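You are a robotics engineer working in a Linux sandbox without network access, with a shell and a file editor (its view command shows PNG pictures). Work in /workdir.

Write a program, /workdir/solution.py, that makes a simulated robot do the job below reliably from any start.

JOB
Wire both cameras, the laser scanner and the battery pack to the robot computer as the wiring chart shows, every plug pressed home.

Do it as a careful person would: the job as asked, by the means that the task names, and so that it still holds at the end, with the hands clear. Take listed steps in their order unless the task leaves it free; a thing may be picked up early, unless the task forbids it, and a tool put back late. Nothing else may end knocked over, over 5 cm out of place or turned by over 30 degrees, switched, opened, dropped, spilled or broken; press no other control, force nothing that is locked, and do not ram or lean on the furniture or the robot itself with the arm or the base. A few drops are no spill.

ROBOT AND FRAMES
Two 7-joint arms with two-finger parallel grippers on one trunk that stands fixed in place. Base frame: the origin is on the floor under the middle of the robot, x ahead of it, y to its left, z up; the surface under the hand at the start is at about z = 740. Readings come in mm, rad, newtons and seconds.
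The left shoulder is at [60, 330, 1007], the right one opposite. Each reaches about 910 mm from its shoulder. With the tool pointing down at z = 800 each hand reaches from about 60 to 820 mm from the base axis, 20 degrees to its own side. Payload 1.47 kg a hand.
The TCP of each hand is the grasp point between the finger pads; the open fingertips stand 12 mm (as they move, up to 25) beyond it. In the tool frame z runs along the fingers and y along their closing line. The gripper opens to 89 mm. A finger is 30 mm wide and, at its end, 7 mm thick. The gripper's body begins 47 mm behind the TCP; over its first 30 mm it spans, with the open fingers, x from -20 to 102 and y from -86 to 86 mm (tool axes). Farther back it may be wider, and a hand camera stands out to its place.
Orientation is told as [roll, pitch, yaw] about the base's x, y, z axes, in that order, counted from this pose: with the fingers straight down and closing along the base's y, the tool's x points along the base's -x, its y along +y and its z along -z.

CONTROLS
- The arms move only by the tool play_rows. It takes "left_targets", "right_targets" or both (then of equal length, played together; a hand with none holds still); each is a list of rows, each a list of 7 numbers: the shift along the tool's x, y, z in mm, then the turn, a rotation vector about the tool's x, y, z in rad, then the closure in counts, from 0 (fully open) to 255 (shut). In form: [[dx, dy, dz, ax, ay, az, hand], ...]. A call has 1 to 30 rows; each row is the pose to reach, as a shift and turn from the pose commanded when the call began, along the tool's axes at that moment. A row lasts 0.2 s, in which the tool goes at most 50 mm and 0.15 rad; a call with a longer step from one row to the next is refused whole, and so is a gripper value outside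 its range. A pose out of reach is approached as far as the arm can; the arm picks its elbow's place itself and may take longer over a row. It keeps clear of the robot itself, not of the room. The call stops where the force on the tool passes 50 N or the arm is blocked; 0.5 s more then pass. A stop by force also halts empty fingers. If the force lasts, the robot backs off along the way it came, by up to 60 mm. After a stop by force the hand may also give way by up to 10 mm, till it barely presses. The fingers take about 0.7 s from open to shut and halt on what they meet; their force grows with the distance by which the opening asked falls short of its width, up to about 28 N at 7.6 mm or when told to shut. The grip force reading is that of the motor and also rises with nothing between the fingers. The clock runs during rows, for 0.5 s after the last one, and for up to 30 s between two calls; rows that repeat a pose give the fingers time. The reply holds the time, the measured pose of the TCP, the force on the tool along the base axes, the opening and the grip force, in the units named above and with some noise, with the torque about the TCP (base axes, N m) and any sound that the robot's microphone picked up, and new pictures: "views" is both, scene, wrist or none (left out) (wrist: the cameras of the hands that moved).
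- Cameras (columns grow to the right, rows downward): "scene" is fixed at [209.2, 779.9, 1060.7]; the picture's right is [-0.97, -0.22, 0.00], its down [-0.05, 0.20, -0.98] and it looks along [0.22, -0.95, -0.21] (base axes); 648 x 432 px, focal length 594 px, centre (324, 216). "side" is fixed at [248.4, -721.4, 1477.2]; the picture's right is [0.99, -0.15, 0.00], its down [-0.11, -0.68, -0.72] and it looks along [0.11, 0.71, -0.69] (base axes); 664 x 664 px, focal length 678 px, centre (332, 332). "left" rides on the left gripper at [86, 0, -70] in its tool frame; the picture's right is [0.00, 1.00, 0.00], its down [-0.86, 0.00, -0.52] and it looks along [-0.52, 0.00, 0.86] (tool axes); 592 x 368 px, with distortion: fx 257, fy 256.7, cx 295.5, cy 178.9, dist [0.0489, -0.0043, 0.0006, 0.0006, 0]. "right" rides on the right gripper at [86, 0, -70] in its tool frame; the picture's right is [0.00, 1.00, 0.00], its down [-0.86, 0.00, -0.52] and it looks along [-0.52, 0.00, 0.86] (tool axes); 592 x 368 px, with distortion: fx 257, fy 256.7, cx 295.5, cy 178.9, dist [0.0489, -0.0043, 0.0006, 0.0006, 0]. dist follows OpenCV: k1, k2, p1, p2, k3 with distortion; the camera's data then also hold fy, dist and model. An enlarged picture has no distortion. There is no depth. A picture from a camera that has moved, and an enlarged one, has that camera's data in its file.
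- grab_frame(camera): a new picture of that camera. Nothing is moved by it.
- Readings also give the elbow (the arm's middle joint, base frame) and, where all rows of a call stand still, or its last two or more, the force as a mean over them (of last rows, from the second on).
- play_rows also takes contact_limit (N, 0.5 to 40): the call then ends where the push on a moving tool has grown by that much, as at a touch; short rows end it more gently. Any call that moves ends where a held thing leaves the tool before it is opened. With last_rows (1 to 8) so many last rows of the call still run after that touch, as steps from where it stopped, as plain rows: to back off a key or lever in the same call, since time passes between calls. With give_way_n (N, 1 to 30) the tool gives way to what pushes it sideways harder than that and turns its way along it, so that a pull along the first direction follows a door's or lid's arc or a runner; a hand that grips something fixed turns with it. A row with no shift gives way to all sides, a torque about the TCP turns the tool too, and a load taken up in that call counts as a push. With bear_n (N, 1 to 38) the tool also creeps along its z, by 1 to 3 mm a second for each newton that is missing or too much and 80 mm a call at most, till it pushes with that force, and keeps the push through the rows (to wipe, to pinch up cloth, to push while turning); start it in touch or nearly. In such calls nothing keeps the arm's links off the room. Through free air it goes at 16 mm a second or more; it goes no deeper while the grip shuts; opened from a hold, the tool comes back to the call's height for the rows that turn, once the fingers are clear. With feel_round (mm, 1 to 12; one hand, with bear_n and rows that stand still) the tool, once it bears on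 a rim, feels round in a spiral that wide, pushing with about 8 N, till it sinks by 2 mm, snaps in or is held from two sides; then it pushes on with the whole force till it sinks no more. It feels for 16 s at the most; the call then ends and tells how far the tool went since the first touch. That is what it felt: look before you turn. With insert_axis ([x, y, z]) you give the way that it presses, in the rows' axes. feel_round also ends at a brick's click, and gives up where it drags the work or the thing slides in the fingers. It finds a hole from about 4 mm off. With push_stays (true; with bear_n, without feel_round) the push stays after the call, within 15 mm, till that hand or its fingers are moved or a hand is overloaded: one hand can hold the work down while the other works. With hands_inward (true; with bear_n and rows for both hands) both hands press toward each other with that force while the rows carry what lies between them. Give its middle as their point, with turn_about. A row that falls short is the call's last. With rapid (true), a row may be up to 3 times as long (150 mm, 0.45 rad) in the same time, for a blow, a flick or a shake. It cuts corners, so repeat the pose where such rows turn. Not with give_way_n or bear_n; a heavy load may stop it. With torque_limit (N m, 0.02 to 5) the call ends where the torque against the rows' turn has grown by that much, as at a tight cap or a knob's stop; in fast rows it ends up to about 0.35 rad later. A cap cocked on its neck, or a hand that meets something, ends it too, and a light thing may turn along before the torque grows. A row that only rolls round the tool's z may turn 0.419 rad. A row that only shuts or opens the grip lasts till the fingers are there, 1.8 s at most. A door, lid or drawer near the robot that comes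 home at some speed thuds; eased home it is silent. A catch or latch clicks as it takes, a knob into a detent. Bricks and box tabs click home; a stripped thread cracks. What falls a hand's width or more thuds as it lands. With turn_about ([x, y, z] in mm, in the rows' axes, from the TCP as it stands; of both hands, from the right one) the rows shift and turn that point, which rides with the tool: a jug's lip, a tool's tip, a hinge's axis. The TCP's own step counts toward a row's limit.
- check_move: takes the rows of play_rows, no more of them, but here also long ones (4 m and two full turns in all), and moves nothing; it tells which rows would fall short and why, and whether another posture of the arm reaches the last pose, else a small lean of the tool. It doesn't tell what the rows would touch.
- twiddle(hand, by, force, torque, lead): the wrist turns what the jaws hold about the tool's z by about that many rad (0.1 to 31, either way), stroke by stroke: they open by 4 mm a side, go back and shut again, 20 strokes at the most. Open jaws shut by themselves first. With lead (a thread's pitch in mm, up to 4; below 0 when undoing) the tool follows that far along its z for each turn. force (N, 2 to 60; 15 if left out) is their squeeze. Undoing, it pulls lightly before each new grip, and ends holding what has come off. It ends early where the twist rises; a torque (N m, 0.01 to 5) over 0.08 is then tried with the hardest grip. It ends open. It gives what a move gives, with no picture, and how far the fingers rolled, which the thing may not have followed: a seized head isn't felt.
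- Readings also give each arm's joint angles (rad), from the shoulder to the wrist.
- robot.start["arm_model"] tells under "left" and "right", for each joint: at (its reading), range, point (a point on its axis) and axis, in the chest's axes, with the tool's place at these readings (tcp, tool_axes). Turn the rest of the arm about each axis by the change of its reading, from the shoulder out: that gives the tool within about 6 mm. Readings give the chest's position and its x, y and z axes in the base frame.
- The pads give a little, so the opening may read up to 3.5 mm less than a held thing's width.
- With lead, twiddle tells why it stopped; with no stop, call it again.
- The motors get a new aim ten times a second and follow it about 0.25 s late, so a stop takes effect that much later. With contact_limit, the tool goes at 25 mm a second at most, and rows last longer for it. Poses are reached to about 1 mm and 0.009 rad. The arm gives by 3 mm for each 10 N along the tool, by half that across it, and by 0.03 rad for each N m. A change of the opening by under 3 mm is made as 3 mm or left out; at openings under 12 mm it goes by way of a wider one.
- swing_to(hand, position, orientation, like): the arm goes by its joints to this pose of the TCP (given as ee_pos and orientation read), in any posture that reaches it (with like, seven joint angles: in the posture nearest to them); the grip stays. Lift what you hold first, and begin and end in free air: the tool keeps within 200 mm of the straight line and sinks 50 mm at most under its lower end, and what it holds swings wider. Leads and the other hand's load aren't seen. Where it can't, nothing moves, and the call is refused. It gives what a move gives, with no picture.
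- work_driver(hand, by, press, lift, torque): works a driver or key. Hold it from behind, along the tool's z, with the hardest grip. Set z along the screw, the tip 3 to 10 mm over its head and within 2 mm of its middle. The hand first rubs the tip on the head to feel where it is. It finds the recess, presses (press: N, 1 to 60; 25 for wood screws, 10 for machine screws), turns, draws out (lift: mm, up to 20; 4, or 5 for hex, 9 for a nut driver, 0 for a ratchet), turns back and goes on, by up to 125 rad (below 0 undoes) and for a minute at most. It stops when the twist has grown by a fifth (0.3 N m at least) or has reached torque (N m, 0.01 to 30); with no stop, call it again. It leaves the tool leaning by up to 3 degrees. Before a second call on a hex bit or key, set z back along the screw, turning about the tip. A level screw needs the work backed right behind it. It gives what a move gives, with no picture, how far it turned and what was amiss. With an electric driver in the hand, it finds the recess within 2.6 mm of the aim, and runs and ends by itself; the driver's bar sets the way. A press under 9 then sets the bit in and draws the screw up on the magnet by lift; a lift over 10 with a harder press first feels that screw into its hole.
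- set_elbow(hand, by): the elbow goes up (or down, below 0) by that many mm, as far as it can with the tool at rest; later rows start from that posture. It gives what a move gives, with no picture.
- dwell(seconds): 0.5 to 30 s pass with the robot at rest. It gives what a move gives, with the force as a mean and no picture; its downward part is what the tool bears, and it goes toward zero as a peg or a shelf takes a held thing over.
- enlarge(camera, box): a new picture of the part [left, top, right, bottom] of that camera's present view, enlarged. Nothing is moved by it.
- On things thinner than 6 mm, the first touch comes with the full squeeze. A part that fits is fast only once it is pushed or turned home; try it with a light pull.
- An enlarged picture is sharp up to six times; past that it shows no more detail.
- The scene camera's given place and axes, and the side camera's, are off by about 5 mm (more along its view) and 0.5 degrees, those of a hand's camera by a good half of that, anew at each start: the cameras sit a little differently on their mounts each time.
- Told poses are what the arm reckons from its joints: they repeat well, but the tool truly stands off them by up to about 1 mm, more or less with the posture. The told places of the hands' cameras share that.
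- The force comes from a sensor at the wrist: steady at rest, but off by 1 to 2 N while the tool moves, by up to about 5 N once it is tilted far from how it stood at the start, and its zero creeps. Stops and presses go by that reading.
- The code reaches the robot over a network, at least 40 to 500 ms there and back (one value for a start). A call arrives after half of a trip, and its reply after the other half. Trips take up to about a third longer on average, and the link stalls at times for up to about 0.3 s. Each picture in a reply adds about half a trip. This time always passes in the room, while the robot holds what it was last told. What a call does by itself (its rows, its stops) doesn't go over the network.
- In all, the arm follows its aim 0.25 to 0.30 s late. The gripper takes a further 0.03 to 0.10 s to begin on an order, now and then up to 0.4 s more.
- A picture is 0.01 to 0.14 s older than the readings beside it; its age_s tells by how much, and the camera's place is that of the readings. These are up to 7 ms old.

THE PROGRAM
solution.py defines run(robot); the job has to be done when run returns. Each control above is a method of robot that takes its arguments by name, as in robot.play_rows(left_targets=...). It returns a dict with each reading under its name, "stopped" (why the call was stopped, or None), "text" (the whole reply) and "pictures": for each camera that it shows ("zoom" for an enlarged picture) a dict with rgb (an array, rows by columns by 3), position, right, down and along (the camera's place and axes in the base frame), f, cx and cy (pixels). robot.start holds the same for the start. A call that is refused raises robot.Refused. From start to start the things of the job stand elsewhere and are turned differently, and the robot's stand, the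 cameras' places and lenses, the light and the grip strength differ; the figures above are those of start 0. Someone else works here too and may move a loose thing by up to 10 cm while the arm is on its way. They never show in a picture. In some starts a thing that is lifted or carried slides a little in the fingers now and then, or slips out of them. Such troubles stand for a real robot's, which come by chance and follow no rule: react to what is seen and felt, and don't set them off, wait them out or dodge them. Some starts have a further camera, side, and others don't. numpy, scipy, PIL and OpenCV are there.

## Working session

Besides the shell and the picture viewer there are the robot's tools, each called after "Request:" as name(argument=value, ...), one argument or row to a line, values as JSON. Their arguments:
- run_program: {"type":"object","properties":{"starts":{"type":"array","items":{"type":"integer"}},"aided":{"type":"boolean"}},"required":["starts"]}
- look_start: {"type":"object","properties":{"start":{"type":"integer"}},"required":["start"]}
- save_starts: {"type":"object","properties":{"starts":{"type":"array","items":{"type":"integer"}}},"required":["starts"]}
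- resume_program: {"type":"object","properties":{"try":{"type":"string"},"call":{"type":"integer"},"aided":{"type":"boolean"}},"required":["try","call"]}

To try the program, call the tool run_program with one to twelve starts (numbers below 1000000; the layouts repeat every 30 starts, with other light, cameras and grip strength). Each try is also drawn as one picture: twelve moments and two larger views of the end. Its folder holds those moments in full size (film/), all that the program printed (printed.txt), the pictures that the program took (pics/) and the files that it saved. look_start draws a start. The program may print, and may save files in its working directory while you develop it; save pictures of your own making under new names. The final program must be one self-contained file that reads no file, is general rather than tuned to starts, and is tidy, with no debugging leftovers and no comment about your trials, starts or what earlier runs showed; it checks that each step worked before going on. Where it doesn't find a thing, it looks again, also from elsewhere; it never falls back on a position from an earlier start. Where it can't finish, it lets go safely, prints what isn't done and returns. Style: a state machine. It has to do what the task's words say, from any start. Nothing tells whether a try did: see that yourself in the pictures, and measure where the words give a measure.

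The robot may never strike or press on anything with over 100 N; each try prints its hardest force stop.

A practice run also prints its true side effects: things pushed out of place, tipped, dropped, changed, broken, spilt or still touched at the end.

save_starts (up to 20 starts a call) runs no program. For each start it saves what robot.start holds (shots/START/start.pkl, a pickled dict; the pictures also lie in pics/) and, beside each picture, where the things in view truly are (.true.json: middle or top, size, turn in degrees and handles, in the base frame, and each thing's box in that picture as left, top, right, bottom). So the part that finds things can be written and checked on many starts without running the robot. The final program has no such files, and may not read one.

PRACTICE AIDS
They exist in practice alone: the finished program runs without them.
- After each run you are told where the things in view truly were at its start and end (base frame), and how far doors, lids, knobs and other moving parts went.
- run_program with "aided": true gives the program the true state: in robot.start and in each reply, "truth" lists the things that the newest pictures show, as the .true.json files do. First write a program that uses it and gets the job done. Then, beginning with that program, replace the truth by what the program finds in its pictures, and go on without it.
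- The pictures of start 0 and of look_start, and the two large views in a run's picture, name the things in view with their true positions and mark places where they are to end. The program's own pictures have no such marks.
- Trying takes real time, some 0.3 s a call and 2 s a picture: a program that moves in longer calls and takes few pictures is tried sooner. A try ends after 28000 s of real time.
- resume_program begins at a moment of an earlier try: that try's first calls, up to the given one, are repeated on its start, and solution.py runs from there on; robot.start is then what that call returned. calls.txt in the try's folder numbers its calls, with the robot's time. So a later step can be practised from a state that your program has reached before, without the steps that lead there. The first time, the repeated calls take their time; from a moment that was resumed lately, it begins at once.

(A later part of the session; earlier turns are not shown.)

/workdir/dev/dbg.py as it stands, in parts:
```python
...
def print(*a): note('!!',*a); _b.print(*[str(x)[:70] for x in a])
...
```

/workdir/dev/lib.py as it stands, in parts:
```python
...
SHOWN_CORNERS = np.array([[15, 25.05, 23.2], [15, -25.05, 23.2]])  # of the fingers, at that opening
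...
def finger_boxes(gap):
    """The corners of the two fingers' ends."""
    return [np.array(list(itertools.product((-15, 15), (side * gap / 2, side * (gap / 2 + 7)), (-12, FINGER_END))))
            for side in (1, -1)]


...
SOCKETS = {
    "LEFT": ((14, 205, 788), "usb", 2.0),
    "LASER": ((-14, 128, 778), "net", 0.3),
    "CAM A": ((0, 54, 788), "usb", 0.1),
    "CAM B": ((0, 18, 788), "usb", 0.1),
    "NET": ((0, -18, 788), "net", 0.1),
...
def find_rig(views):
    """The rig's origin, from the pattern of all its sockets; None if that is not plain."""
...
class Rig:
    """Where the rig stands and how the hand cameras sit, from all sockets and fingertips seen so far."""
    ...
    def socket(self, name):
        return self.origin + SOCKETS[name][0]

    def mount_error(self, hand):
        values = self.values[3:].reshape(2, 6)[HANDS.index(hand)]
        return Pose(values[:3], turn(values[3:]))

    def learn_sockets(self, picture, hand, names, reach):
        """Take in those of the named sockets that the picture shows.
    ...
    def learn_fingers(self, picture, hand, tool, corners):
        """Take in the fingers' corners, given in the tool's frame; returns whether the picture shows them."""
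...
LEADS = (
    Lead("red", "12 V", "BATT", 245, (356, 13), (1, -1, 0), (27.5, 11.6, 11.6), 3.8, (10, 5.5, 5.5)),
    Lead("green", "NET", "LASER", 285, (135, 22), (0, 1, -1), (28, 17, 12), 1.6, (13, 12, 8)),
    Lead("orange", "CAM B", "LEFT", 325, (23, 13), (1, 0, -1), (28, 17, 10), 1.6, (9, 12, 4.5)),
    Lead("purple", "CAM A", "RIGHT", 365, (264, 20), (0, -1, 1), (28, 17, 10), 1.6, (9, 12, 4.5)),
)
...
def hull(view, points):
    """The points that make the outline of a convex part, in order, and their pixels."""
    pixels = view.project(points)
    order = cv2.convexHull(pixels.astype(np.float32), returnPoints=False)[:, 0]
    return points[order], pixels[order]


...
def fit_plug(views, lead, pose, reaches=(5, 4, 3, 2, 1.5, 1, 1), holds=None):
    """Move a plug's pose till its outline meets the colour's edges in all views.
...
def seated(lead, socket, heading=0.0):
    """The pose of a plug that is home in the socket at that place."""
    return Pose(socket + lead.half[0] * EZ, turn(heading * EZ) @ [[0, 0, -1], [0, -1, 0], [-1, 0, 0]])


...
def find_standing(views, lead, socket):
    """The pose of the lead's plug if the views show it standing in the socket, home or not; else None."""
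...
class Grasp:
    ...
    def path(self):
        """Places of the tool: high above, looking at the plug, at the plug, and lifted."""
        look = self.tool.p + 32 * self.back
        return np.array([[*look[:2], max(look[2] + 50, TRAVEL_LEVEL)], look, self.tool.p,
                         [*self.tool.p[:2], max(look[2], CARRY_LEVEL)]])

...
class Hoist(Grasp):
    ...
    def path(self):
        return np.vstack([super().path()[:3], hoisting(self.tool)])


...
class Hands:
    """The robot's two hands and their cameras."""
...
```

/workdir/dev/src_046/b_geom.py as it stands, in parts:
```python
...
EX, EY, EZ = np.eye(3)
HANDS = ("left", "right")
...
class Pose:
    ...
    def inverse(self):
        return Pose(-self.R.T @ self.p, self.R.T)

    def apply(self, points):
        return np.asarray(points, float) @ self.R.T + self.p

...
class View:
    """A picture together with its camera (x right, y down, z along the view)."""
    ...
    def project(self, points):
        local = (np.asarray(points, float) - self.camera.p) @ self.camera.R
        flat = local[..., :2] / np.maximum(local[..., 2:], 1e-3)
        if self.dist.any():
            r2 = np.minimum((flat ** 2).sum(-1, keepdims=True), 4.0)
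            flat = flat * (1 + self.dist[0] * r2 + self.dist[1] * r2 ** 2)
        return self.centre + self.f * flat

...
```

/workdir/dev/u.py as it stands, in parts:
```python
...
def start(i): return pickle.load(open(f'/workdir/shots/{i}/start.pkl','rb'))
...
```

```bash
cd /workdir && awk '$2>470 && $2<700' runs/047_start235/calls.txt | awk '{printf "%s:%s:%s ", $1,$2,substr($4,1,4)}'; echo; ls runs/047_start235/pics | grep png | sed 's/_.*//' | sort -n | awk '$1>380 && $1<640' | tr '\n' ' '; echo; cat runs/047_start235/pics/1262_zoom.json; echo; cat src/e_rig.py
```

```text
367:471.0:play 368:471.1:enla 369:472.8:swin 370:474.6:swin 371:476.0:play 372:476.1:enla 373:477.2:play 374:477.4:enla 375:478.7:play 376:479.9:play 377:481.6:play 378:482.8:play 379:484.1:play 380:485.3:play 381:486.5:play 382:487.8:play 383:489.0:play 384:490.2:play 385:491.3:play 386:492.7:play 387:495.9:play 388:497.6:swin 389:499.1:swin 390:500.7:swin 391:502.2:swin 392:503.8:swin 393:505.4:swin 394:506.9:swin 395:508.5:swin 396:510.0:swin 397:511.1:dwel 398:511.2:enla 399:511.4:enla 400:511.5:enla 401:511.7:enla 402:511.9:enla 403:512.1:enla 404:512.4:enla 405:512.8:enla 406:513.0:enla 407:513.2:enla 408:513.4:enla 409:513.6:enla 410:513.8:enla 411:514.0:enla 412:514.2:enla 413:514.4:enla 414:514.6:enla 415:514.7:enla 416:516.3:swin 417:517.7:swin 418:518.8:dwel 419:518.9:enla 420:519.0:enla 421:519.2:enla 422:519.4:enla 423:519.6:enla 424:519.8:enla 425:520.1:enla 426:520.2:enla 427:520.5:enla 428:520.6:enla 429:520.9:enla 430:521.0:enla 431:521.2:enla 432:521.4:enla 433:521.6:enla 434:521.8:enla 435:522.0:enla 436:522.2:enla 437:523.5:swin 438:524.8:swin 439:525.9:dwel 440:526.0:enla 441:526.2:enla 442:526.4:enla 443:526.5:enla 444:526.8:enla 445:526.9:enla 446:527.2:enla 447:527.4:enla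 448:527.6:enla 449:527.8:enla 450:528.0:enla 451:528.1:enla 452:528.4:enla 453:528.5:enla 454:528.8:enla 455:528.9:enla 456:529.1:enla 457:529.3:enla 458:530.6:swin 459:532.4:swin 460:534.0:swin 461:535.7:swin 462:537.5:swin 463:538.6:dwel 464:538.7:enla 465:538.9:enla 466:539.1:enla 467:539.2:enla 468:542.9:play 469:544.3:swin 470:545.7:swin 471:547.4:swin 472:549.3:swin 473:551.0:swin 474:552.9:play 475:553.0:enla 476:554.6:play 477:556.9:play 478:558.4:swin 479:559.9:swin 480:561.3:swin 481:562.4:dwel 482:562.5:enla 483:562.7:enla 484:562.9:enla 485:563.0:enla 486:566.1:play 487:567.7:swin 488:569.3:swin 489:571.1:play 490:571.2:enla 491:572.5:play 492:574.7:play 493:576.4:swin 494:577.8:swin 495:578.9:dwel 496:579.0:enla 497:579.2:enla 498:579.4:enla 499:579.5:enla 500:582.9:play 501:584.4:swin 502:586.1:swin 503:587.9:play 504:588.0:enla 505:589.2:play 506:591.5:play 507:593.1:swin 508:594.6:swin 509:595.7:dwel 510:595.8:enla 511:596.0:enla 512:596.1:enla 513:596.3:enla 514:600.3:swin 515:601.7:swin 516:603.0:play 517:604.6:swin 518:606.2:swin 519:607.6:play 520:607.7:enla 521:607.9:enla 522:608.0:enla 523:608.2:enla 524:609.8:play 525:611.5:swin 526:613.0:swin 527:614.4:play 528:616.0:swin 529:617.5:swin 530:617.6:enla 531:618.7:dwel 532:618.8:enla 533:622.7:play 534:624.6:swin 535:626.3:swin 536:628.1:swin 537:629.9:swin 538:631.8:play 539:631.9:enla 540:633.9:play 541:635.8:play 542:637.2:play 543:639.2:play 544:642.5:play 545:656.8:play 546:656.9:enla 547:658.8:swin 548:660.2:swin 549:661.7:swin 550:666.7:play 551:668.5:play 552:669.6:play 553:672.0:play 554:673.7:swin 555:675.3:swin 556:676.8:swin 557:678.5:swin 558:680.1:swin 559:681.8:swin 560:683.4:swin 561:684.5:dwel 562:684.6:enla 563:684.8:enla 564:684.9:enla 565:685.1:enla 566:685.4:enla 567:685.5:enla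 568:685.8:enla 569:686.0:enla 570:686.2:enla 571:686.4:enla 572:686.6:enla 573:686.7:enla 574:687.0:enla 575:687.1:enla 576:688.6:swin 577:690.0:swin 578:691.1:dwel 579:691.2:enla 580:691.4:enla 581:691.5:enla 582:691.7:enla 583:692.0:enla 584:692.1:enla 585:692.4:enla 586:692.6:enla 587:692.8:enla 588:693.0:enla 589:693.2:enla 590:693.4:enla 591:693.6:enla 592:693.8:enla 593:695.1:swin 594:697.2:swin 595:698.3:dwel 596:698.4:enla 597:698.6:enla 598:698.8:enla 599:698.9:enla 600:699.2:enla 601:699.3:enla 602:699.7:enla 603:699.8:enla 
393 395 396 397 407 412 416 418 444 445 446 447 448 449 450 451 452 453 454 455 456 457 458 459 460 461 465 466 467 468 469 470 471 472 473 474 475 476 477 478 479 480 481 482 486 487 488 489 490 491 492 493 494 495 496 497 498 499 500 501 502 503 511 512 513 514 522 529 530 531 532 538 544 545 546 547 552 558 559 560 561 569 570 571 572 579 581 588 596 613 614 615 616 617 618 619 620 621 622 623 624 625 626 630 631 632 633 634 635 636 637 638 639 
{"position": [315.3, -157.7, 1060.6], "right": [0.0009, 0.8117, 0.5841], "down": [0.851, -0.3074, 0.4259], "along": [0.5252, 0.4967, -0.6911], "f": 1540.7, "cx": 188.8, "cy": 344.8, "age_s": 0.091}

# ---------------------------------------------------------------- the rig

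BENCH = 740.0
WORK_MIDDLE = np.array([550.0, 0.0, 0.0])

# Half sizes (x, y) of the holes and how round their corners are.
HOLES = {"usb": (2.85, 6.6, 0.0), "net": (4.6, 6.35, 0.0), "barrel": (3.15, 3.15, 3.15)}
RIM = 0.8

# Each socket: its place from the middle of the computer's row of ports, its
# kind, and how light the top round it is (0 is the hole, 1 the rim).
SOCKETS = {
    "LEFT": ((14, 205, 788), "usb", 2.0),
    "LASER": ((-14, 128, 778), "net", 0.3),
    "CAM A": ((0, 54, 788), "usb", 0.1),
    "CAM B": ((0, 18, 788), "usb", 0.1),
    "NET": ((0, -18, 788), "net", 0.1),
    "12 V": ((0, -54, 788), "barrel", 0.1),
    "BATT": ((-10, -128, 782), "barrel", 0.4),
    "RIGHT": ((14, -205, 788), "usb", 2.0),
}


def socket_scores(view, name, place, reach, step, gloss=0.0):
    """How much the picture looks like that socket at each level offset from a place.

    Seen at a slant, the hole may shine; gloss is how light it is then.
    """
    _, kind, top = SOCKETS[name]
    half_x, half_y, corner = HOLES[kind]
    xs, ys = (step * np.arange(-n, n + 1) for n in (int((half_x + 3) / step), int((half_y + 3) / step)))
    beyond = np.abs(level_grid(xs, ys, 0)[..., :2]) - [half_x - corner, half_y - corner]
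    outside = np.linalg.norm(np.maximum(beyond, 0), axis=2) + np.minimum(beyond.max(2), 0) - corner
    rim, beyond_rim = (np.clip((outside - edge) / step + 0.5, 0, 1) for edge in (0, RIM))
    pattern = gloss + (1 - gloss) * rim + (top - 1) * beyond_rim
    to_mm = np.linalg.inv(view.project(place + np.eye(3)[:2]) - view.project(place))
    blur = np.minimum(np.hypot(1.1 * np.linalg.norm(to_mm, axis=0), 0.15), 3.0) / step
    pattern = cv2.GaussianBlur(pattern.astype(np.float32), (0, 0), sigmaX=blur[1], sigmaY=blur[0])

    n = int(reach / step)
    xs, ys = (step * np.arange(-n - len(v) // 2, n + len(v) // 2 + 1) for v in (xs, ys))
    pixels = view.project(level_grid(place[0] + xs, place[1] + ys, place[2]))
    patch = sample(view.rgb.mean(2).astype(np.float32), pixels)
    patch += np.random.default_rng(0).normal(0, 0.7, patch.shape).astype(np.float32)
    scores = cv2.matchTemplate(patch, pattern, cv2.TM_CCOEFF_NORMED)
    unseen = cv2.matchTemplate(np.float32(~view.shows(pixels)), np.ones_like(pattern), cv2.TM_CCORR)
    return np.where(unseen < 0.5, scores, 0)


def peak(scores):
    """The best offset from the middle of a score map, in its steps, and the score."""
    i, j = np.unravel_index(scores.argmax(), scores.shape)
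    at = np.array([i, j], float)
    if not (0 < i < scores.shape[0] - 1 and 0 < j < scores.shape[1] - 1):
        return at * 0, 0.0
    for axis, (a, b, c) in enumerate((scores[i - 1:i + 2, j], scores[i, j - 1:j + 2])):
        at[axis] += 0.5 * (a - c) / min(a - 2 * b + c, -1e-9)
    return at - (np.array(scores.shape) - 1) / 2, float(scores[i, j])


def spot_socket(view, name, place, reach):
    """The pixel of a socket that is expected near a place, or None."""
    if not view.shows(view.project(place), 5) or view.scale(place) < 0:
        return None
    step = float(np.clip(0.8 / view.scale(place), 0.15, 0.4))
    offset, score = peak(np.maximum(*(socket_scores(view, name, place, reach, step, gloss) for gloss in (0, 0.7))))
    return view.project(place + [*(offset * step), 0]) if score > 0.72 else None


def spot_fingertip(view, tool, corner):
    """The pixel of a finger's outer corner, given in the tool's frame, against the bench; or None."""
    step, outward = 0.1, np.sign(corner[1])
    axes = np.array([[0, outward, 0], [0, 0, 1]])
    offsets = level_grid(*2 * [step * np.arange(-110, 111)], 0)[..., :2]
    rgb = sample(view.rgb.astype(np.float32), view.project(tool.apply(corner + offsets @ axes)))
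    dark, bright = np.percentile(rgb.max(2), [3, 80])
    light = np.maximum(rgb.max(2), 3 * np.ptp(rgb, axis=2))
    patch = np.clip((light - dark) / (bright - dark + 1), 0.35, 0.7).astype(np.float32)
    patch += np.random.default_rng(0).normal(0, 0.01, patch.shape).astype(np.float32)
    pattern = np.clip(offsets[80:-80, 80:-80].max(2) / 0.3 + 0.5, 0, 1).astype(np.float32)
    offset, score = peak(cv2.matchTemplate(patch, pattern, cv2.TM_CCOEFF_NORMED))
    return view.project(tool.apply(corner + step * offset @ axes)) if score > 0.85 else None


def find_rig(views):
    """The rig's origin, from the pattern of all its sockets; None if that is not plain."""
    step, total = 0.7, 0
    for view in views:
        scores = 0
        for name, (place, _, _) in SOCKETS.items():
            likeness = np.maximum(socket_scores(view, name, WORK_MIDDLE + place, 230, step), 0)
            scores += cv2.dilate(likeness ** 3, np.ones((5, 5)))
        total += cv2.dilate(scores, np.ones((21, 21)))
    offset, score = peak(cv2.GaussianBlur(total, (0, 0), 5))
    return WORK_MIDDLE + [*(offset * step), 0] if score > 4.5 else None


class Rig:
    """Where the rig stands and how the hand cameras sit, from all sockets and fingertips seen so far."""

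    def __init__(self, origin):
        self.first = origin
        self.values = np.zeros(15)
        self.sightings = []

    @property
    def origin(self):
        return self.first + self.values[:3]

    def socket(self, name):
        return self.origin + SOCKETS[name][0]

    def mount_error(self, hand):
        values = self.values[3:].reshape(2, 6)[HANDS.index(hand)]
        return Pose(values[:3], turn(values[3:]))

    def learn_sockets(self, picture, hand, names, reach):
        """Take in those of the named sockets that the picture shows.

        Returns for each the place on its line of sight that is nearest to where it should be.
        """
        told, view = View(picture), View(picture, self.mount_error(hand))
        pixels = {name: spot_socket(view, name, self.socket(name), reach) for name in names}
        pixels = {name: pixel for name, pixel in pixels.items() if pixel is not None}
        for name, pixel in pixels.items():
            doubt = np.hypot(0.25 / view.scale(self.socket(name)), 0.4)
            self.add(hand, told, pixel, self.first + SOCKETS[name][0], told.camera.R, doubt)
        self.adjust()
        view = View(picture, self.mount_error(hand))
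        rays = {name: view.rays(pixel) for name, pixel in pixels.items()}
        return {name: view.camera.p + ray * ((self.socket(name) - view.camera.p) @ ray) for name, ray in rays.items()}

    def learn_fingers(self, picture, hand, tool, corners):
        """Take in the fingers' corners, given in the tool's frame; returns whether the picture shows them."""
        told, view = View(picture), View(picture, self.mount_error(hand))
        pixels = [spot_fingertip(view, tool, corner) for corner in corners]
        if any(pixel is None for pixel in pixels):
            return False
        for corner, pixel in zip(corners, pixels):
            self.add(hand, told, pixel, tool.apply(corner), np.zeros((3, 3)), 0.1)
        self.adjust()
        return True

    def add(self, hand, told, pixel, place, moves_with_rig, doubt):
        ray = told.rays(pixel) @ told.camera.R
        self.sightings.append((HANDS.index(hand), told.camera.inverse().apply(place), moves_with_rig, ray, doubt))

    def adjust(self):
        if not self.sightings:
            return
        hands, places, axes, rays, doubts = (np.array(v) for v in zip(*self.sightings))
        spread = np.array([30, 30, 1.0] + 2 * [1.6, 1.6, 3.5, 0.004, 0.004, 0.004])

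        def misses(values):
            mounts = values[3:].reshape(2, 6)[hands]
            seen = Rotation.from_rotvec(-mounts[:, 3:]).apply(places + values[:3] @ axes - mounts[:, :3])
            miss = np.cross(seen, rays) / doubts[:, None]
            miss /= (1 + axes.any((1, 2))[:, None] * (miss ** 2).sum(1, keepdims=True) / 6) ** 0.4
            return np.concatenate([miss.ravel(), values / spread])

        self.values = least_squares(misses, self.values, x_scale=spread, max_nfev=60).x
```

```bash
cd /workdir && cat src/f_plug.py
```

```text
# ---------------------------------------------------------------- plugs in pictures
# A plug's frame: x toward its tip, y across its width, z through its thickness.

CORD_RADIUS = 2.3


def rounded_box(middle, half, radius):
    """Points whose hull is a box with rounded edges."""
    steps = np.array(np.meshgrid(*3 * [[-1, -0.45, 0, 0.45, 1]])).reshape(3, -1).T
    ways = unit(steps[np.abs(steps).max(1) == 1])
    corners = np.array(np.meshgrid(*3 * [[-1, 1]])).reshape(3, -1).T
    return np.vstack([middle + c * (np.array(half) - radius) + radius * ways[(ways * c >= 0).all(1)]
                      for c in corners])


def cone(x0, r0, x1, r1):
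    angles = np.linspace(0, 2 * np.pi, 16, endpoint=False)
    return np.array([[x, r * np.cos(a), r * np.sin(a)] for x, r in ((x0, r0), (x1, r1)) for a in angles])


class Lead:
    """One lead: its colour, the shape of its two plugs and the sockets that it joins."""

    def __init__(self, name, port, device, length, hue, tint, body, rounding, tip):
        self.name, self.port, self.device, self.length = name, port, device, length
        self.sockets = (port, device)
        self.hue, self.tint = hue, np.array(tint, np.float32)
        self.half = np.array(body) / 2
        self.rounding = rounding
        self.keyless = SOCKETS[port][1] == "barrel"
        self.depth = tip[0]
        self.nose = np.array([self.half[0] + self.depth, 0, 0])
        self.body = rounded_box(np.zeros(3), self.half, rounding)
        self.tip = rounded_box(self.nose - [self.depth / 2, 0, 0], np.array(tip) / 2, 0.5)
        self.boot = cone(-self.half[0], 3.85, -self.half[0] - 10, 2.7)
        self.stub = cone(-self.half[0] - 9, CORD_RADIUS, -self.half[0] - 18, CORD_RADIUS)

    def layers(self, view):
        """The picture's mask of this colour, and how strongly each pixel is tinted with it."""
        if self.name not in view.colours:
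            rgb = cv2.GaussianBlur(view.rgb.astype(np.float32), (0, 0), 0.7)
            hue, saturation, value = cv2.split(cv2.cvtColor(rgb, cv2.COLOR_RGB2HSV))
            mask = np.abs((hue - self.hue[0] + 180) % 360 - 180) < self.hue[1]
            mask &= (saturation > 0.36) & (saturation * value > 9)
            view.colours[self.name] = mask.astype(np.float32), (rgb @ self.tint) * 200 / (value + 100)
        return view.colours[self.name]


LEADS = (
    Lead("red", "12 V", "BATT", 245, (356, 13), (1, -1, 0), (27.5, 11.6, 11.6), 3.8, (10, 5.5, 5.5)),
    Lead("green", "NET", "LASER", 285, (135, 22), (0, 1, -1), (28, 17, 12), 1.6, (13, 12, 8)),
    Lead("orange", "CAM B", "LEFT", 325, (23, 13), (1, 0, -1), (28, 17, 10), 1.6, (9, 12, 4.5)),
    Lead("purple", "CAM A", "RIGHT", 365, (264, 20), (0, -1, 1), (28, 17, 10), 1.6, (9, 12, 4.5)),
)
THICK = 4.2  # more than a cord's or a boot's radius, less than a plug's
NUDGES = np.diag([0.1, 0.1, 0.1, 0.005, 0.005, 0.005])


def hull(view, points):
    """The points that make the outline of a convex part, in order, and their pixels."""
    pixels = view.project(points)
    order = cv2.convexHull(pixels.astype(np.float32), returnPoints=False)[:, 0]
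    return points[order], pixels[order]


def within(polygon, pixels, margin):
    edges = np.roll(polygon, -1, 0) - polygon
    normals = unit(edges[:, ::-1] * [1, -1] + 1e-12)
    return (((pixels[:, None] - polygon) * normals).sum(2) < margin).all(1)


def outline(view, lead, pose):
    """Points along the free outline of a plug's coloured parts, and their normals in the picture."""
    body, boot, tip, stub = (hull(view, pose.apply(part)) for part in (lead.body, lead.boot, lead.tip, lead.stub))
    from_ahead = (view.camera.p - pose.p) @ pose.R[:, 0] > lead.half[0]
    scale = view.scale(pose.p)
    points, normals = [], []
    for (corners, pixels), covers in ((body, [boot, stub] + [tip] * int(from_ahead)), (boot, [body, stub])):
        edges = np.roll(pixels, -1, 0) - pixels
        run = np.concatenate([[0], np.cumsum(np.linalg.norm(edges, axis=1))])
        stations = np.arange(0, run[-1], scale)
        k = np.searchsorted(run, stations, "right") - 1
        share = ((stations - run[k]) / (run[k + 1] - run[k]))[:, None]
        at = pixels[k] + share * edges[k]
        free = view.shows(at, 3)
        for cover in [part[1] for part in covers] + view.covers:
            free &= ~within(cover, at, 0.4 * scale)
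        points.append((corners[k] + share * (np.roll(corners, -1, 0) - corners)[k])[free])
        normals.append(unit(edges[k][:, ::-1] * [1, -1])[free])
    return np.vstack(points), np.vstack(normals)


def edge_offsets(view, lead, points, normals, reach):
    """How far outward, in mm, the colour's edge lies from each outline point; nan where none is."""
    mask, tint = lead.layers(view)
    scale = view.scale(points.mean(0))
    steps = np.arange(-int(2 * reach * scale) - 8, int(2 * reach * scale) + 9) / 2
    pixels = view.project(points)[:, None] + steps[:, None] * normals[:, None]
    inside, level = sample(mask, pixels), sample(tint, pixels)
    fall = level[:, 4:-8] - level[:, 8:-4]
    ends = (inside[:, :-12] > 0.5) & (inside[:, 12:] < 0.5)
    steps = steps[6:-6]
    crest = np.zeros(fall.shape, bool)
    crest[:, 1:-1] = (fall[:, 1:-1] >= fall[:, :-2]) & (fall[:, 1:-1] > fall[:, 2:])
    merit = np.where(ends & crest, fall / (1 + (steps / (reach * scale)) ** 2), 0)
    rows, k = np.arange(len(points)), np.clip(merit.argmax(1), 1, len(steps) - 2)
    a, b, c = fall[rows, k - 1], fall[rows, k], fall[rows, k + 1]
    found = steps[k] + 0.25 * (a - c) / np.minimum(a - 2 * b + c, -1e-6)
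    return np.where(merit.max(1) > 2, found / scale, np.nan)


def even_share(weight, doubt):
    """How much of an even offset all round the outline is to be put down to blur and shade."""
    total = weight @ weight + 1e-9
    return (1 - 1 / np.sqrt(1 + total * doubt ** 2)) / total


def edge_rows(view, lead, pose, reach):
    """How well a plug's outline meets the colour's edges, from 0 to 1, and weighted equations for a better fit.

    Their columns stand for a nudge of the plug, a shift across the picture, and the edge's offset.
    """
    points, normals = outline(view, lead, pose) if view.scale(pose.p) > 0 else ([], [])
    if len(points) < 8:
        return 0.0, np.zeros((0, 9))
    offsets = edge_offsets(view, lead, points, normals, reach)
    scale, found = view.scale(pose.p), np.isfinite(offsets)
    doubt = np.hypot(0.8 / scale, 0.1)
    points, normals, offsets = points[found], normals[found], offsets[found]
    moved = np.array([view.project((pose.nudged(nudge) * pose.inverse()).apply(points)) for nudge in NUDGES])
    slopes = ((moved - view.project(points)) * normals).sum(2).T / scale / NUDGES.diagonal()
    weight = 0.35 / doubt / np.hypot(1, offsets / max(reach / 3, doubt)) ** 1.5
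    rows = np.column_stack([slopes, normals, offsets]) * weight[:, None]
    rows -= np.outer(weight, weight @ rows) * even_share(weight, doubt)
    return np.exp(-0.5 * (offsets / (doubt + 0.15)) ** 2).sum() / len(found), rows


def fit_plug(views, lead, pose, reaches=(5, 4, 3, 2, 1.5, 1, 1), holds=None):
    """Move a plug's pose till its outline meets the colour's edges in all views.

    Two cameras may disagree a little.  holds(pose) may give further misses, each in units of its own
    doubt.  Returns the pose and, for each view, the share of the outline that has an edge on it.
    """
    count = len(views)
    shares, shifts, firmness = np.zeros(count), np.zeros((count, 2)), 1.5 if count > 1 else 100
    for reach in reaches:
        system = [np.column_stack([np.diag([0.3, 0.3, 0.3, 4, 4, 4] + 2 * count * [firmness]),
                                   np.append(np.zeros(6), -firmness * shifts)])]
        for n, view in enumerate(views):
            shares[n], rows = edge_rows(view, lead, pose.shifted(view.camera.R[:, :2] @ shifts[n]), reach)
            system.append(np.column_stack([rows[:, :6], np.kron(np.eye(count)[[n]], rows[:, 6:8]), rows[:, 8]]))
        if holds:
            miss = holds(pose)
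            slopes = np.array([holds(pose.nudged(nudge)) - miss for nudge in NUDGES]).T / NUDGES.diagonal()
            system.append(np.column_stack([slopes, np.zeros((len(miss), 2 * count)), -miss]))
        system = np.vstack(system)
        step = np.linalg.lstsq(system[:, :-1], system[:, -1], rcond=None)[0]
        pose, shifts = pose.nudged(step), shifts + step[6:].reshape(count, 2)
    return pose, shares


def rolled(pose, angle):
    return pose.nudged(np.array([0, 0, 0, angle, 0, 0]))


def pointing(way):
    """The orientation of a plug that points that way and lies as flat as it can."""
    across = unit(np.cross(EZ, way) + [0, 1e-6, 0])
    return np.stack([way, across, np.cross(way, across)], 1)


def unrolled(lead, plug):
    """The pose of a plug, with a round one taken to lie flat unless it stands."""
    return Pose(plug.p, pointing(plug.R[:, 0])) if lead.keyless and abs(plug.R[2, 0]) < 0.8 else plug


def lying(lead):
    """A hold for fit_plug that keeps a plug down on the bench."""
    return lambda pose: np.array([(pose.apply(lead.body)[:, 2].min() - BENCH) / 1.5, pose.R[2, 0] / 0.2])


def staying(plug, place_doubts, turn_doubts):
    """A hold for fit_plug that keeps a plug near a pose; the doubts are along and about its own axes."""
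    back = plug.inverse()
    return lambda pose: np.concatenate([back.apply(pose.p) / place_doubts, turn_vector(back.R @ pose.R) / turn_doubts])


def laid_flat(lead, plug):
    """The plug's pose laid exactly on the bench, or None if it does not lie on its broad side there."""
    tipped = abs(plug.R[2, 1]) > 0.2 and not (lead.keyless and abs(plug.R[2, 2]) < 0.2)
    if tipped or abs(plug.R[2, 0]) > 0.08 or plug.p[2] > BENCH + lead.half[2] + 2.5:
        return None
    return Pose([*plug.p[:2], BENCH + lead.half[2]], pointing(unit(plug.R[:, 0] * [1, 1, 0])))


def space_grid(low, high, step):
    return np.stack(np.meshgrid(*(np.arange(a, b + 1, step) for a, b in zip(low, high))), -1).reshape(-1, 3)


def girth_map(view, lead):
    """For each pixel: its distance from the edge of the lead's colour."""
    return cv2.distanceTransform(np.uint8(lead.layers(view)[0]), cv2.DIST_L2, 5)


def girths(views, maps, points):
    """For each view: half the width, in mm, of the colour where the points appear."""
    return np.array([sample(m, view.project(points)) / view.scale(points) for view, m in zip(views, maps)])


def thick_spots(views, lead, origin, known):
    """Places where the lead's colour is thicker than its cord, apart from known ones."""
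    maps = [girth_map(view, lead) for view in views]

    def erase(place):
        for view, girth in zip(views, maps):
            cv2.circle(girth, tuple(int(v) for v in view.project(place)), int(21 * view.scale(place)), 0, -1)

    for place in known:
        erase(place)
    spots = []
    in_space = space_grid(origin + [-340, -305, BENCH + 5], origin + [80, 290, BENCH + 110], 4)
    on_bench = space_grid(origin + [-340, -305, BENCH + 6], origin + [-45, 290, BENCH + 6], 2)
    for grid, agreed in ((in_space, np.min), (on_bench, np.max)):
        grid = grid[agreed(girths(views, maps, grid), 0) > THICK]
        for _ in range(3 if len(grid) else 0):
            thickness = agreed(girths(views, maps, grid), 0)
            if thickness.max() > THICK:
                spots.append(grid[thickness.argmax()])
                erase(spots[-1])
    return spots


def find_plug(views, lead, near):
    """The pose of the plug that close views show near a place, or None."""
    grid = space_grid(near - 16, near + 16, 2)
    grid = grid[grid[:, 2] > BENCH + 3]
    views = [view for view in views if girths([view], [girth_map(view, lead)], grid).max() > THICK]
    if not views:
        return None
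    maps = [girth_map(view, lead) for view in views]
    ways = unit(np.random.default_rng(0).normal(size=(900, 3)))
    if len(views) == 1:
        grid, ways = grid[grid[:, 2] < BENCH + 9], unit(ways * [1, 1, 0.1])
    thickness = girths(views, maps, grid).min(0) if len(grid) else np.zeros(1)
    if thickness.max() < 0.8 * THICK:
        return None
    middle = grid[thickness > 0.75 * thickness.max()].mean(0)
    stations = np.array([-30, -26, -22, -18, -12, -6, 6, 11, 21, 25])
    along = np.minimum(girths(views, maps, middle + stations[:, None, None] * ways), 2.5).sum(0)
    merits = np.where(stations < 20, 1, -1) @ along
    best, level = ways[merits.argmax()], ways[(merits - 99 * (np.abs(ways[:, 2]) > 0.15)).argmax()]
    holds = lying(lead) if len(views) == 1 else None
    found = None
    for way in (best, level, -level, -best):
        for roll in np.radians([0, 45] if lead.keyless else [0, 45, 90, 135]):
            pose, shares = fit_plug(views, lead, rolled(Pose(middle, pointing(way)), roll), holds=holds)
            if found is None or shares.sum() > found[1].sum():
                found = pose, shares
            if found[1].min() > 0.88:
                return found[0]
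    return found[0] if found[1].max() > 0.8 or found[1].min() > 0.6 else None


def cord_spots(views, lead, origin, anchor):
    """Poses along the lead's cord where nearly all views agree on it, the farthest from the anchor first."""
    points = space_grid(origin + [-340, -300, BENCH + 3], origin + [80, 280, BENCH + 110], 2)
    lacks = np.zeros(len(points), int)
    for view in views:
        lacks += sample(lead.layers(view)[0], view.project(points)) < 0.5
        points, lacks = points[lacks < 2], lacks[lacks < 2]
        if not len(points):
            return []
    spots = []
    for point in points[np.argsort(40 * lacks - np.linalg.norm(points - anchor, axis=1))]:
        apart = np.linalg.norm(points - point, axis=1)
        if len(spots) < 14 and (apart < 11).sum() > 15 and all(np.linalg.norm(point - s.p) > 18 for s in spots):
            near, weights = points[apart < 11], 5.0 ** -lacks[apart < 11]
            middle = np.average(near, 0, weights)
            spreads, ways = np.linalg.eigh(np.cov(near.T, aweights=weights))
            if spreads[2] > 3 * spreads[1]:
                spots.append(Pose(middle, pointing(ways[:, 2] * np.copysign(1, ways[:, 2] @ (middle - anchor)))))
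    return spots


def bench_traces(views, leads, origin):
    """A grid of places on the bench in front of the rig, and for each lead at which of them a view shows it."""
    grid = level_grid(origin[0] + np.arange(-340, -44, 2), origin[1] + np.arange(-305, 296, 2), BENCH + 4)
    return grid, [np.max([sample(lead.layers(view)[0], view.project(grid)) for view in views], 0) > 0.4
                  for lead in leads]


def meetings(views, leads, origin):
    """The patches of the bench in front of the rig, each as a list of places, where some of the leads meet."""
    grid, traces = bench_traces(views, leads, origin)
    near = sum(cv2.dilate(np.uint8(trace), np.ones((5, 5))) for trace in traces)
    count, labels = cv2.connectedComponents(np.uint8(near > 1))
    return sorted((grid[labels == k] for k in range(1, count)), key=len, reverse=True)[:8]


def underpass(view, lead, other, place):
    """Where a close view of a place shows the lead cut in two by the other, as a list of one place or none."""
    scale = view.scale(place)

    def disc(size):
        return cv2.getStructuringElement(cv2.MORPH_ELLIPSE, 2 * (2 * round(size * scale / 2) + 1,))

    solid = cv2.morphologyEx(lead.layers(view)[0], cv2.MORPH_CLOSE, disc(1.2))
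    _, labels, sizes, _ = cv2.connectedComponentsWithStats(np.uint8(solid))
    cord = cv2.morphologyEx(other.layers(view)[0], cv2.MORPH_OPEN, disc(2))
    pieces = [k for k in np.unique(labels[cv2.dilate(cord, disc(4)) > 0])
              if k and sizes[k, cv2.CC_STAT_AREA] > 20 * scale ** 2]
    if len(pieces) < 2:
        return []
    apart = np.sort([cv2.distanceTransform(np.uint8(labels != k), cv2.DIST_L2, 5) for k in pieces], 0)[1]
    return [view.on_level(np.array(cv2.minMaxLoc(apart)[2]), place[2])]


def seated(lead, socket, heading=0.0):
    """The pose of a plug that is home in the socket at that place."""
    return Pose(socket + lead.half[0] * EZ, turn(heading * EZ) @ [[0, 0, -1], [0, -1, 0], [-1, 0, 0]])


def fills(views, lead, socket):
    """Whether any of the views shows something as thick as a plug, in the lead's colour, over the socket."""
    column = socket + np.arange(10, 25)[:, None] * EZ
    return girths(views, [girth_map(view, lead) for view in views], column).max() > 0.8 * THICK


def find_standing(views, lead, socket):
    """The pose of the lead's plug if the views show it standing in the socket, home or not; else None."""
    fits = [fit_plug(views, lead, seated(lead, socket + height * EZ, heading))
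            for height in (0, lead.depth / 2) for heading in ((0, np.pi / 4) if lead.keyless else (0,))]
    plug, shares = max(fits, key=lambda fit: fit[1].sum())
    off = plug.apply(lead.nose) - socket
    stands = np.hypot(*off[:2]) < 4 and -lead.depth - 4 < off[2] < -1.5 and plug.R[2, 0] < -0.95
    return plug if stands and shares.mean() > 0.5 else None


def fit_near(view, lead, plug):
    """Correct a plug's pose, known from afar, by one close view; the likeliest guess that fits well is taken."""
    flat = laid_flat(lead, plug)
    guesses = [(flat, [4, 4, 0.1], [0.01, 0.005, 0.1])] if flat else []
    guesses += [(rolled(plug, roll), [1.5] * 3, [0.06, 0.03, 0.05]) for roll in (0, -0.25, 0.25, -0.5, 0.5)]
    fits = []
    for pose, *doubts in guesses:
        if all(shares[0] < 0.75 for _, shares in fits):
            fits.append(fit_plug([view], lead, pose, holds=staying(pose, *doubts)))
    return max(enumerate(fits), key=lambda numbered: numbered[1][1][0] + 0.1 * (numbered[0] == 0))[1]


def span(lead, R, way):
    """How wide a plug is along a way."""
    return 11.8 if lead.keyless else 2 * np.abs(way @ R) @ lead.half


def squared(lead, held):
    """A plug's pose in the tool's frame once the fingers have shut on two of its sides."""
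    way = unit(held.R[:, 0] * [1, 0, 1])
    flat = np.stack([way, EY, np.cross(way, EY)], 1)
    quarters = [flat @ turn(k * np.pi / 2 * EX) for k in range(4)]
    return Pose(held.p * [1, 0, 1], min(quarters, key=lambda R: angle_between(R, held.R)))


def fit_held(view, lead, before, tool, gap):
    """The pose of a plug in the fingers, from the hand's own camera and from how it sat before.

    The picture tells little of how far away the plug is, so in that direction it is taken to have stayed.
    """
    closing = tool.R[:, 1]
    across = 1.2 if abs(unit(before.p - view.camera.p) @ before.R[:, 0]) > 0.6 else 0.45
    stays = staying(before, [1.2 if lead.keyless else 2.5, across, across], [0.3, 0.035, 0.035])

    def holds(pose):
        return np.array([(pose.p - tool.p) @ closing / 0.4, pose.R[:, 0] @ closing / 0.02,
                         (span(lead, pose.R, closing) - gap) / 0.5, *stays(pose)])

    return fit_plug([view], lead, before, holds=holds)
```

Request:
save_starts(
  starts=[235,231,233],
)

```text
shots/235: start.pkl, pics/000_scene.true.json, pics/000_right.true.json, pics/000_left.true.json, pics/000_side.true.json
shots/231: start.pkl, pics/000_scene.true.json, pics/000_right.true.json, pics/000_left.true.json, pics/000_side.true.json
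shots/233: start.pkl, pics/000_scene.true.json, pics/000_right.true.json, pics/000_left.true.json, pics/000_side.true.json
```

```bash
cd /workdir && ./dev/build.sh dev/lib.py && sed -n '/^class View/,/^def [a-z]*(/p' src/b_geom.py | head -90; cat > /tmp/rp.py <<'E'
import sys,pickle,json,glob,os
sys.path.insert(0,'/workdir/dev')
from lib import *
from mont import mont
def load(run,n):
    d=json.load(open(f'{run}/pics/{n:03d}_zoom.json')); d['rgb']=cv2.imread(f'{run}/pics/{n:03d}_zoom.png')[...,::-1].copy(); return d
class R: pass
def setup(run,start):
    r=R(); r.start=pickle.load(open(f'/workdir/shots/{start}/start.pkl','rb')); r.start.setdefault('text','')
    h=Hands(r); rig=Rig(find_rig(h.lenses.values()))
    ns=sorted(int(os.path.basename(f).split('_')[0]) for f in glob.glob(run+'/pics/*_zoom.png'))
    def tool(p,hand): return View(p).camera*h.mounts[hand].inverse()
    it=iter(ns)
    for hand in HANDS: rig.learn_sockets(load(run,next(it)),hand,list(SOCKETS),15)
    for hand in HANDS:
        for _ in range(4):
            p=load(run,next(it))
            if rig.learn_fingers(p,hand,tool(p,hand),SHOWN_CORNERS): break
        rig.learn_sockets(load(run,next(it)),hand,[l.port for l in LEADS],9)
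    return h,rig,ns,tool
def mk(run,n,hand,h,rig,tool,gap=24):
    p=load(run,n); v=View(p,rig.mount_error(hand)); t=tool(p,hand)
    v.covers=[hull(v,t.apply(b))[1] for b in finger_boxes(gap)]; return v
def draw(v,lead,pose,col):
    im=v.rgb[...,::-1].copy()
    for ps,c in zip(pose,col):
        if ps is None: continue
        for part in (lead.body,lead.boot):
            cv2.polylines(im,[np.int32(hull(v,ps.apply(part))[1])],True,c,1)
    return im
def block(run,n0,n1,h,rig,tool,show=()):
    ims=[]
    for n in range(n0+2,n1,2):
        vs=[mk(run,n+i,hand,h,rig,tool) for i,hand in enumerate(HANDS)]
        name=min(SOCKETS,key=lambda s:sum(np.linalg.norm(v.project(rig.socket(s)+20*EZ)-v.size/2) for v in vs))
        lead=[l for l in LEADS if name in l.sockets][0]; s=rig.socket(name)
        fits=[fit_plug(vs,lead,seated(lead,s+hh*EZ,hd)) for hh in (0,lead.depth/2) for hd in ((0,np.pi/4) if lead.keyless else (0,))]
        plug,sh=max(fits,key=lambda f:f[1].sum())
        print(n,name,np.round(plug.p-seated(lead,s).p,2),np.round(sh,2),'axis',np.round(plug.R[:,0],3),'nose',np.round(plug.apply(lead.nose)-s,1),find_standing(vs,lead,s) is not None)
        if name in show: ims+=[draw(v,lead,[seated(lead,s),plug],[(0,255,0),(255,255,0)]) for v in vs]
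    return ims
E
echo
```

```text
class View:
    """A picture together with its camera (x right, y down, z along the view)."""

    def __init__(self, picture, mount_error=None):
        self.rgb = np.ascontiguousarray(picture["rgb"][:, :, :3])
        u, _, vt = np.linalg.svd(np.stack([picture[k] for k in ("right", "down", "along")], 1))
        self.camera = Pose(picture["position"], u @ vt)
        if mount_error is not None:
            self.camera = self.camera * mount_error
        self.f = np.array([picture["f"], picture.get("fy", picture["f"])], float)
        self.centre = np.array([picture["cx"], picture["cy"]], float) - 0.5
        self.dist = np.array(picture.get("dist", np.zeros(5)), float)
        self.size = np.array(self.rgb.shape[1::-1])
        self.colours = {}
        self.covers = []  # outlines of what stands in front of the plugs

    def project(self, points):
        local = (np.asarray(points, float) - self.camera.p) @ self.camera.R
        flat = local[..., :2] / np.maximum(local[..., 2:], 1e-3)
        if self.dist.any():
            r2 = np.minimum((flat ** 2).sum(-1, keepdims=True), 4.0)
            flat = flat * (1 + self.dist[0] * r2 + self.dist[1] * r2 ** 2)
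        return self.centre + self.f * flat

    def rays(self, pixels):
        bent = (np.asarray(pixels, float) - self.centre) / self.f
        flat = bent
        for _ in range(5 if self.dist.any() else 0):
            r2 = (flat ** 2).sum(-1, keepdims=True)
            flat = bent / (1 + self.dist[0] * r2 + self.dist[1] * r2 ** 2)
        return unit(np.concatenate([flat, np.ones_like(flat[..., :1])], -1)) @ self.camera.R.T

    def on_level(self, pixels, z):
        rays = self.rays(pixels)
        return self.camera.p + rays * (z - self.camera.p[2]) / np.minimum(rays[..., 2:], -1e-3)

    def scale(self, point):
        """Pixels to the mm at that point."""
        return self.f[0] / ((point - self.camera.p) @ self.camera.R[:, 2])

    def shows(self, pixels, margin=0):
        return ((pixels >= margin) & (pixels <= self.size - 1 - margin)).all(-1)


def sample(image, pixels):
```

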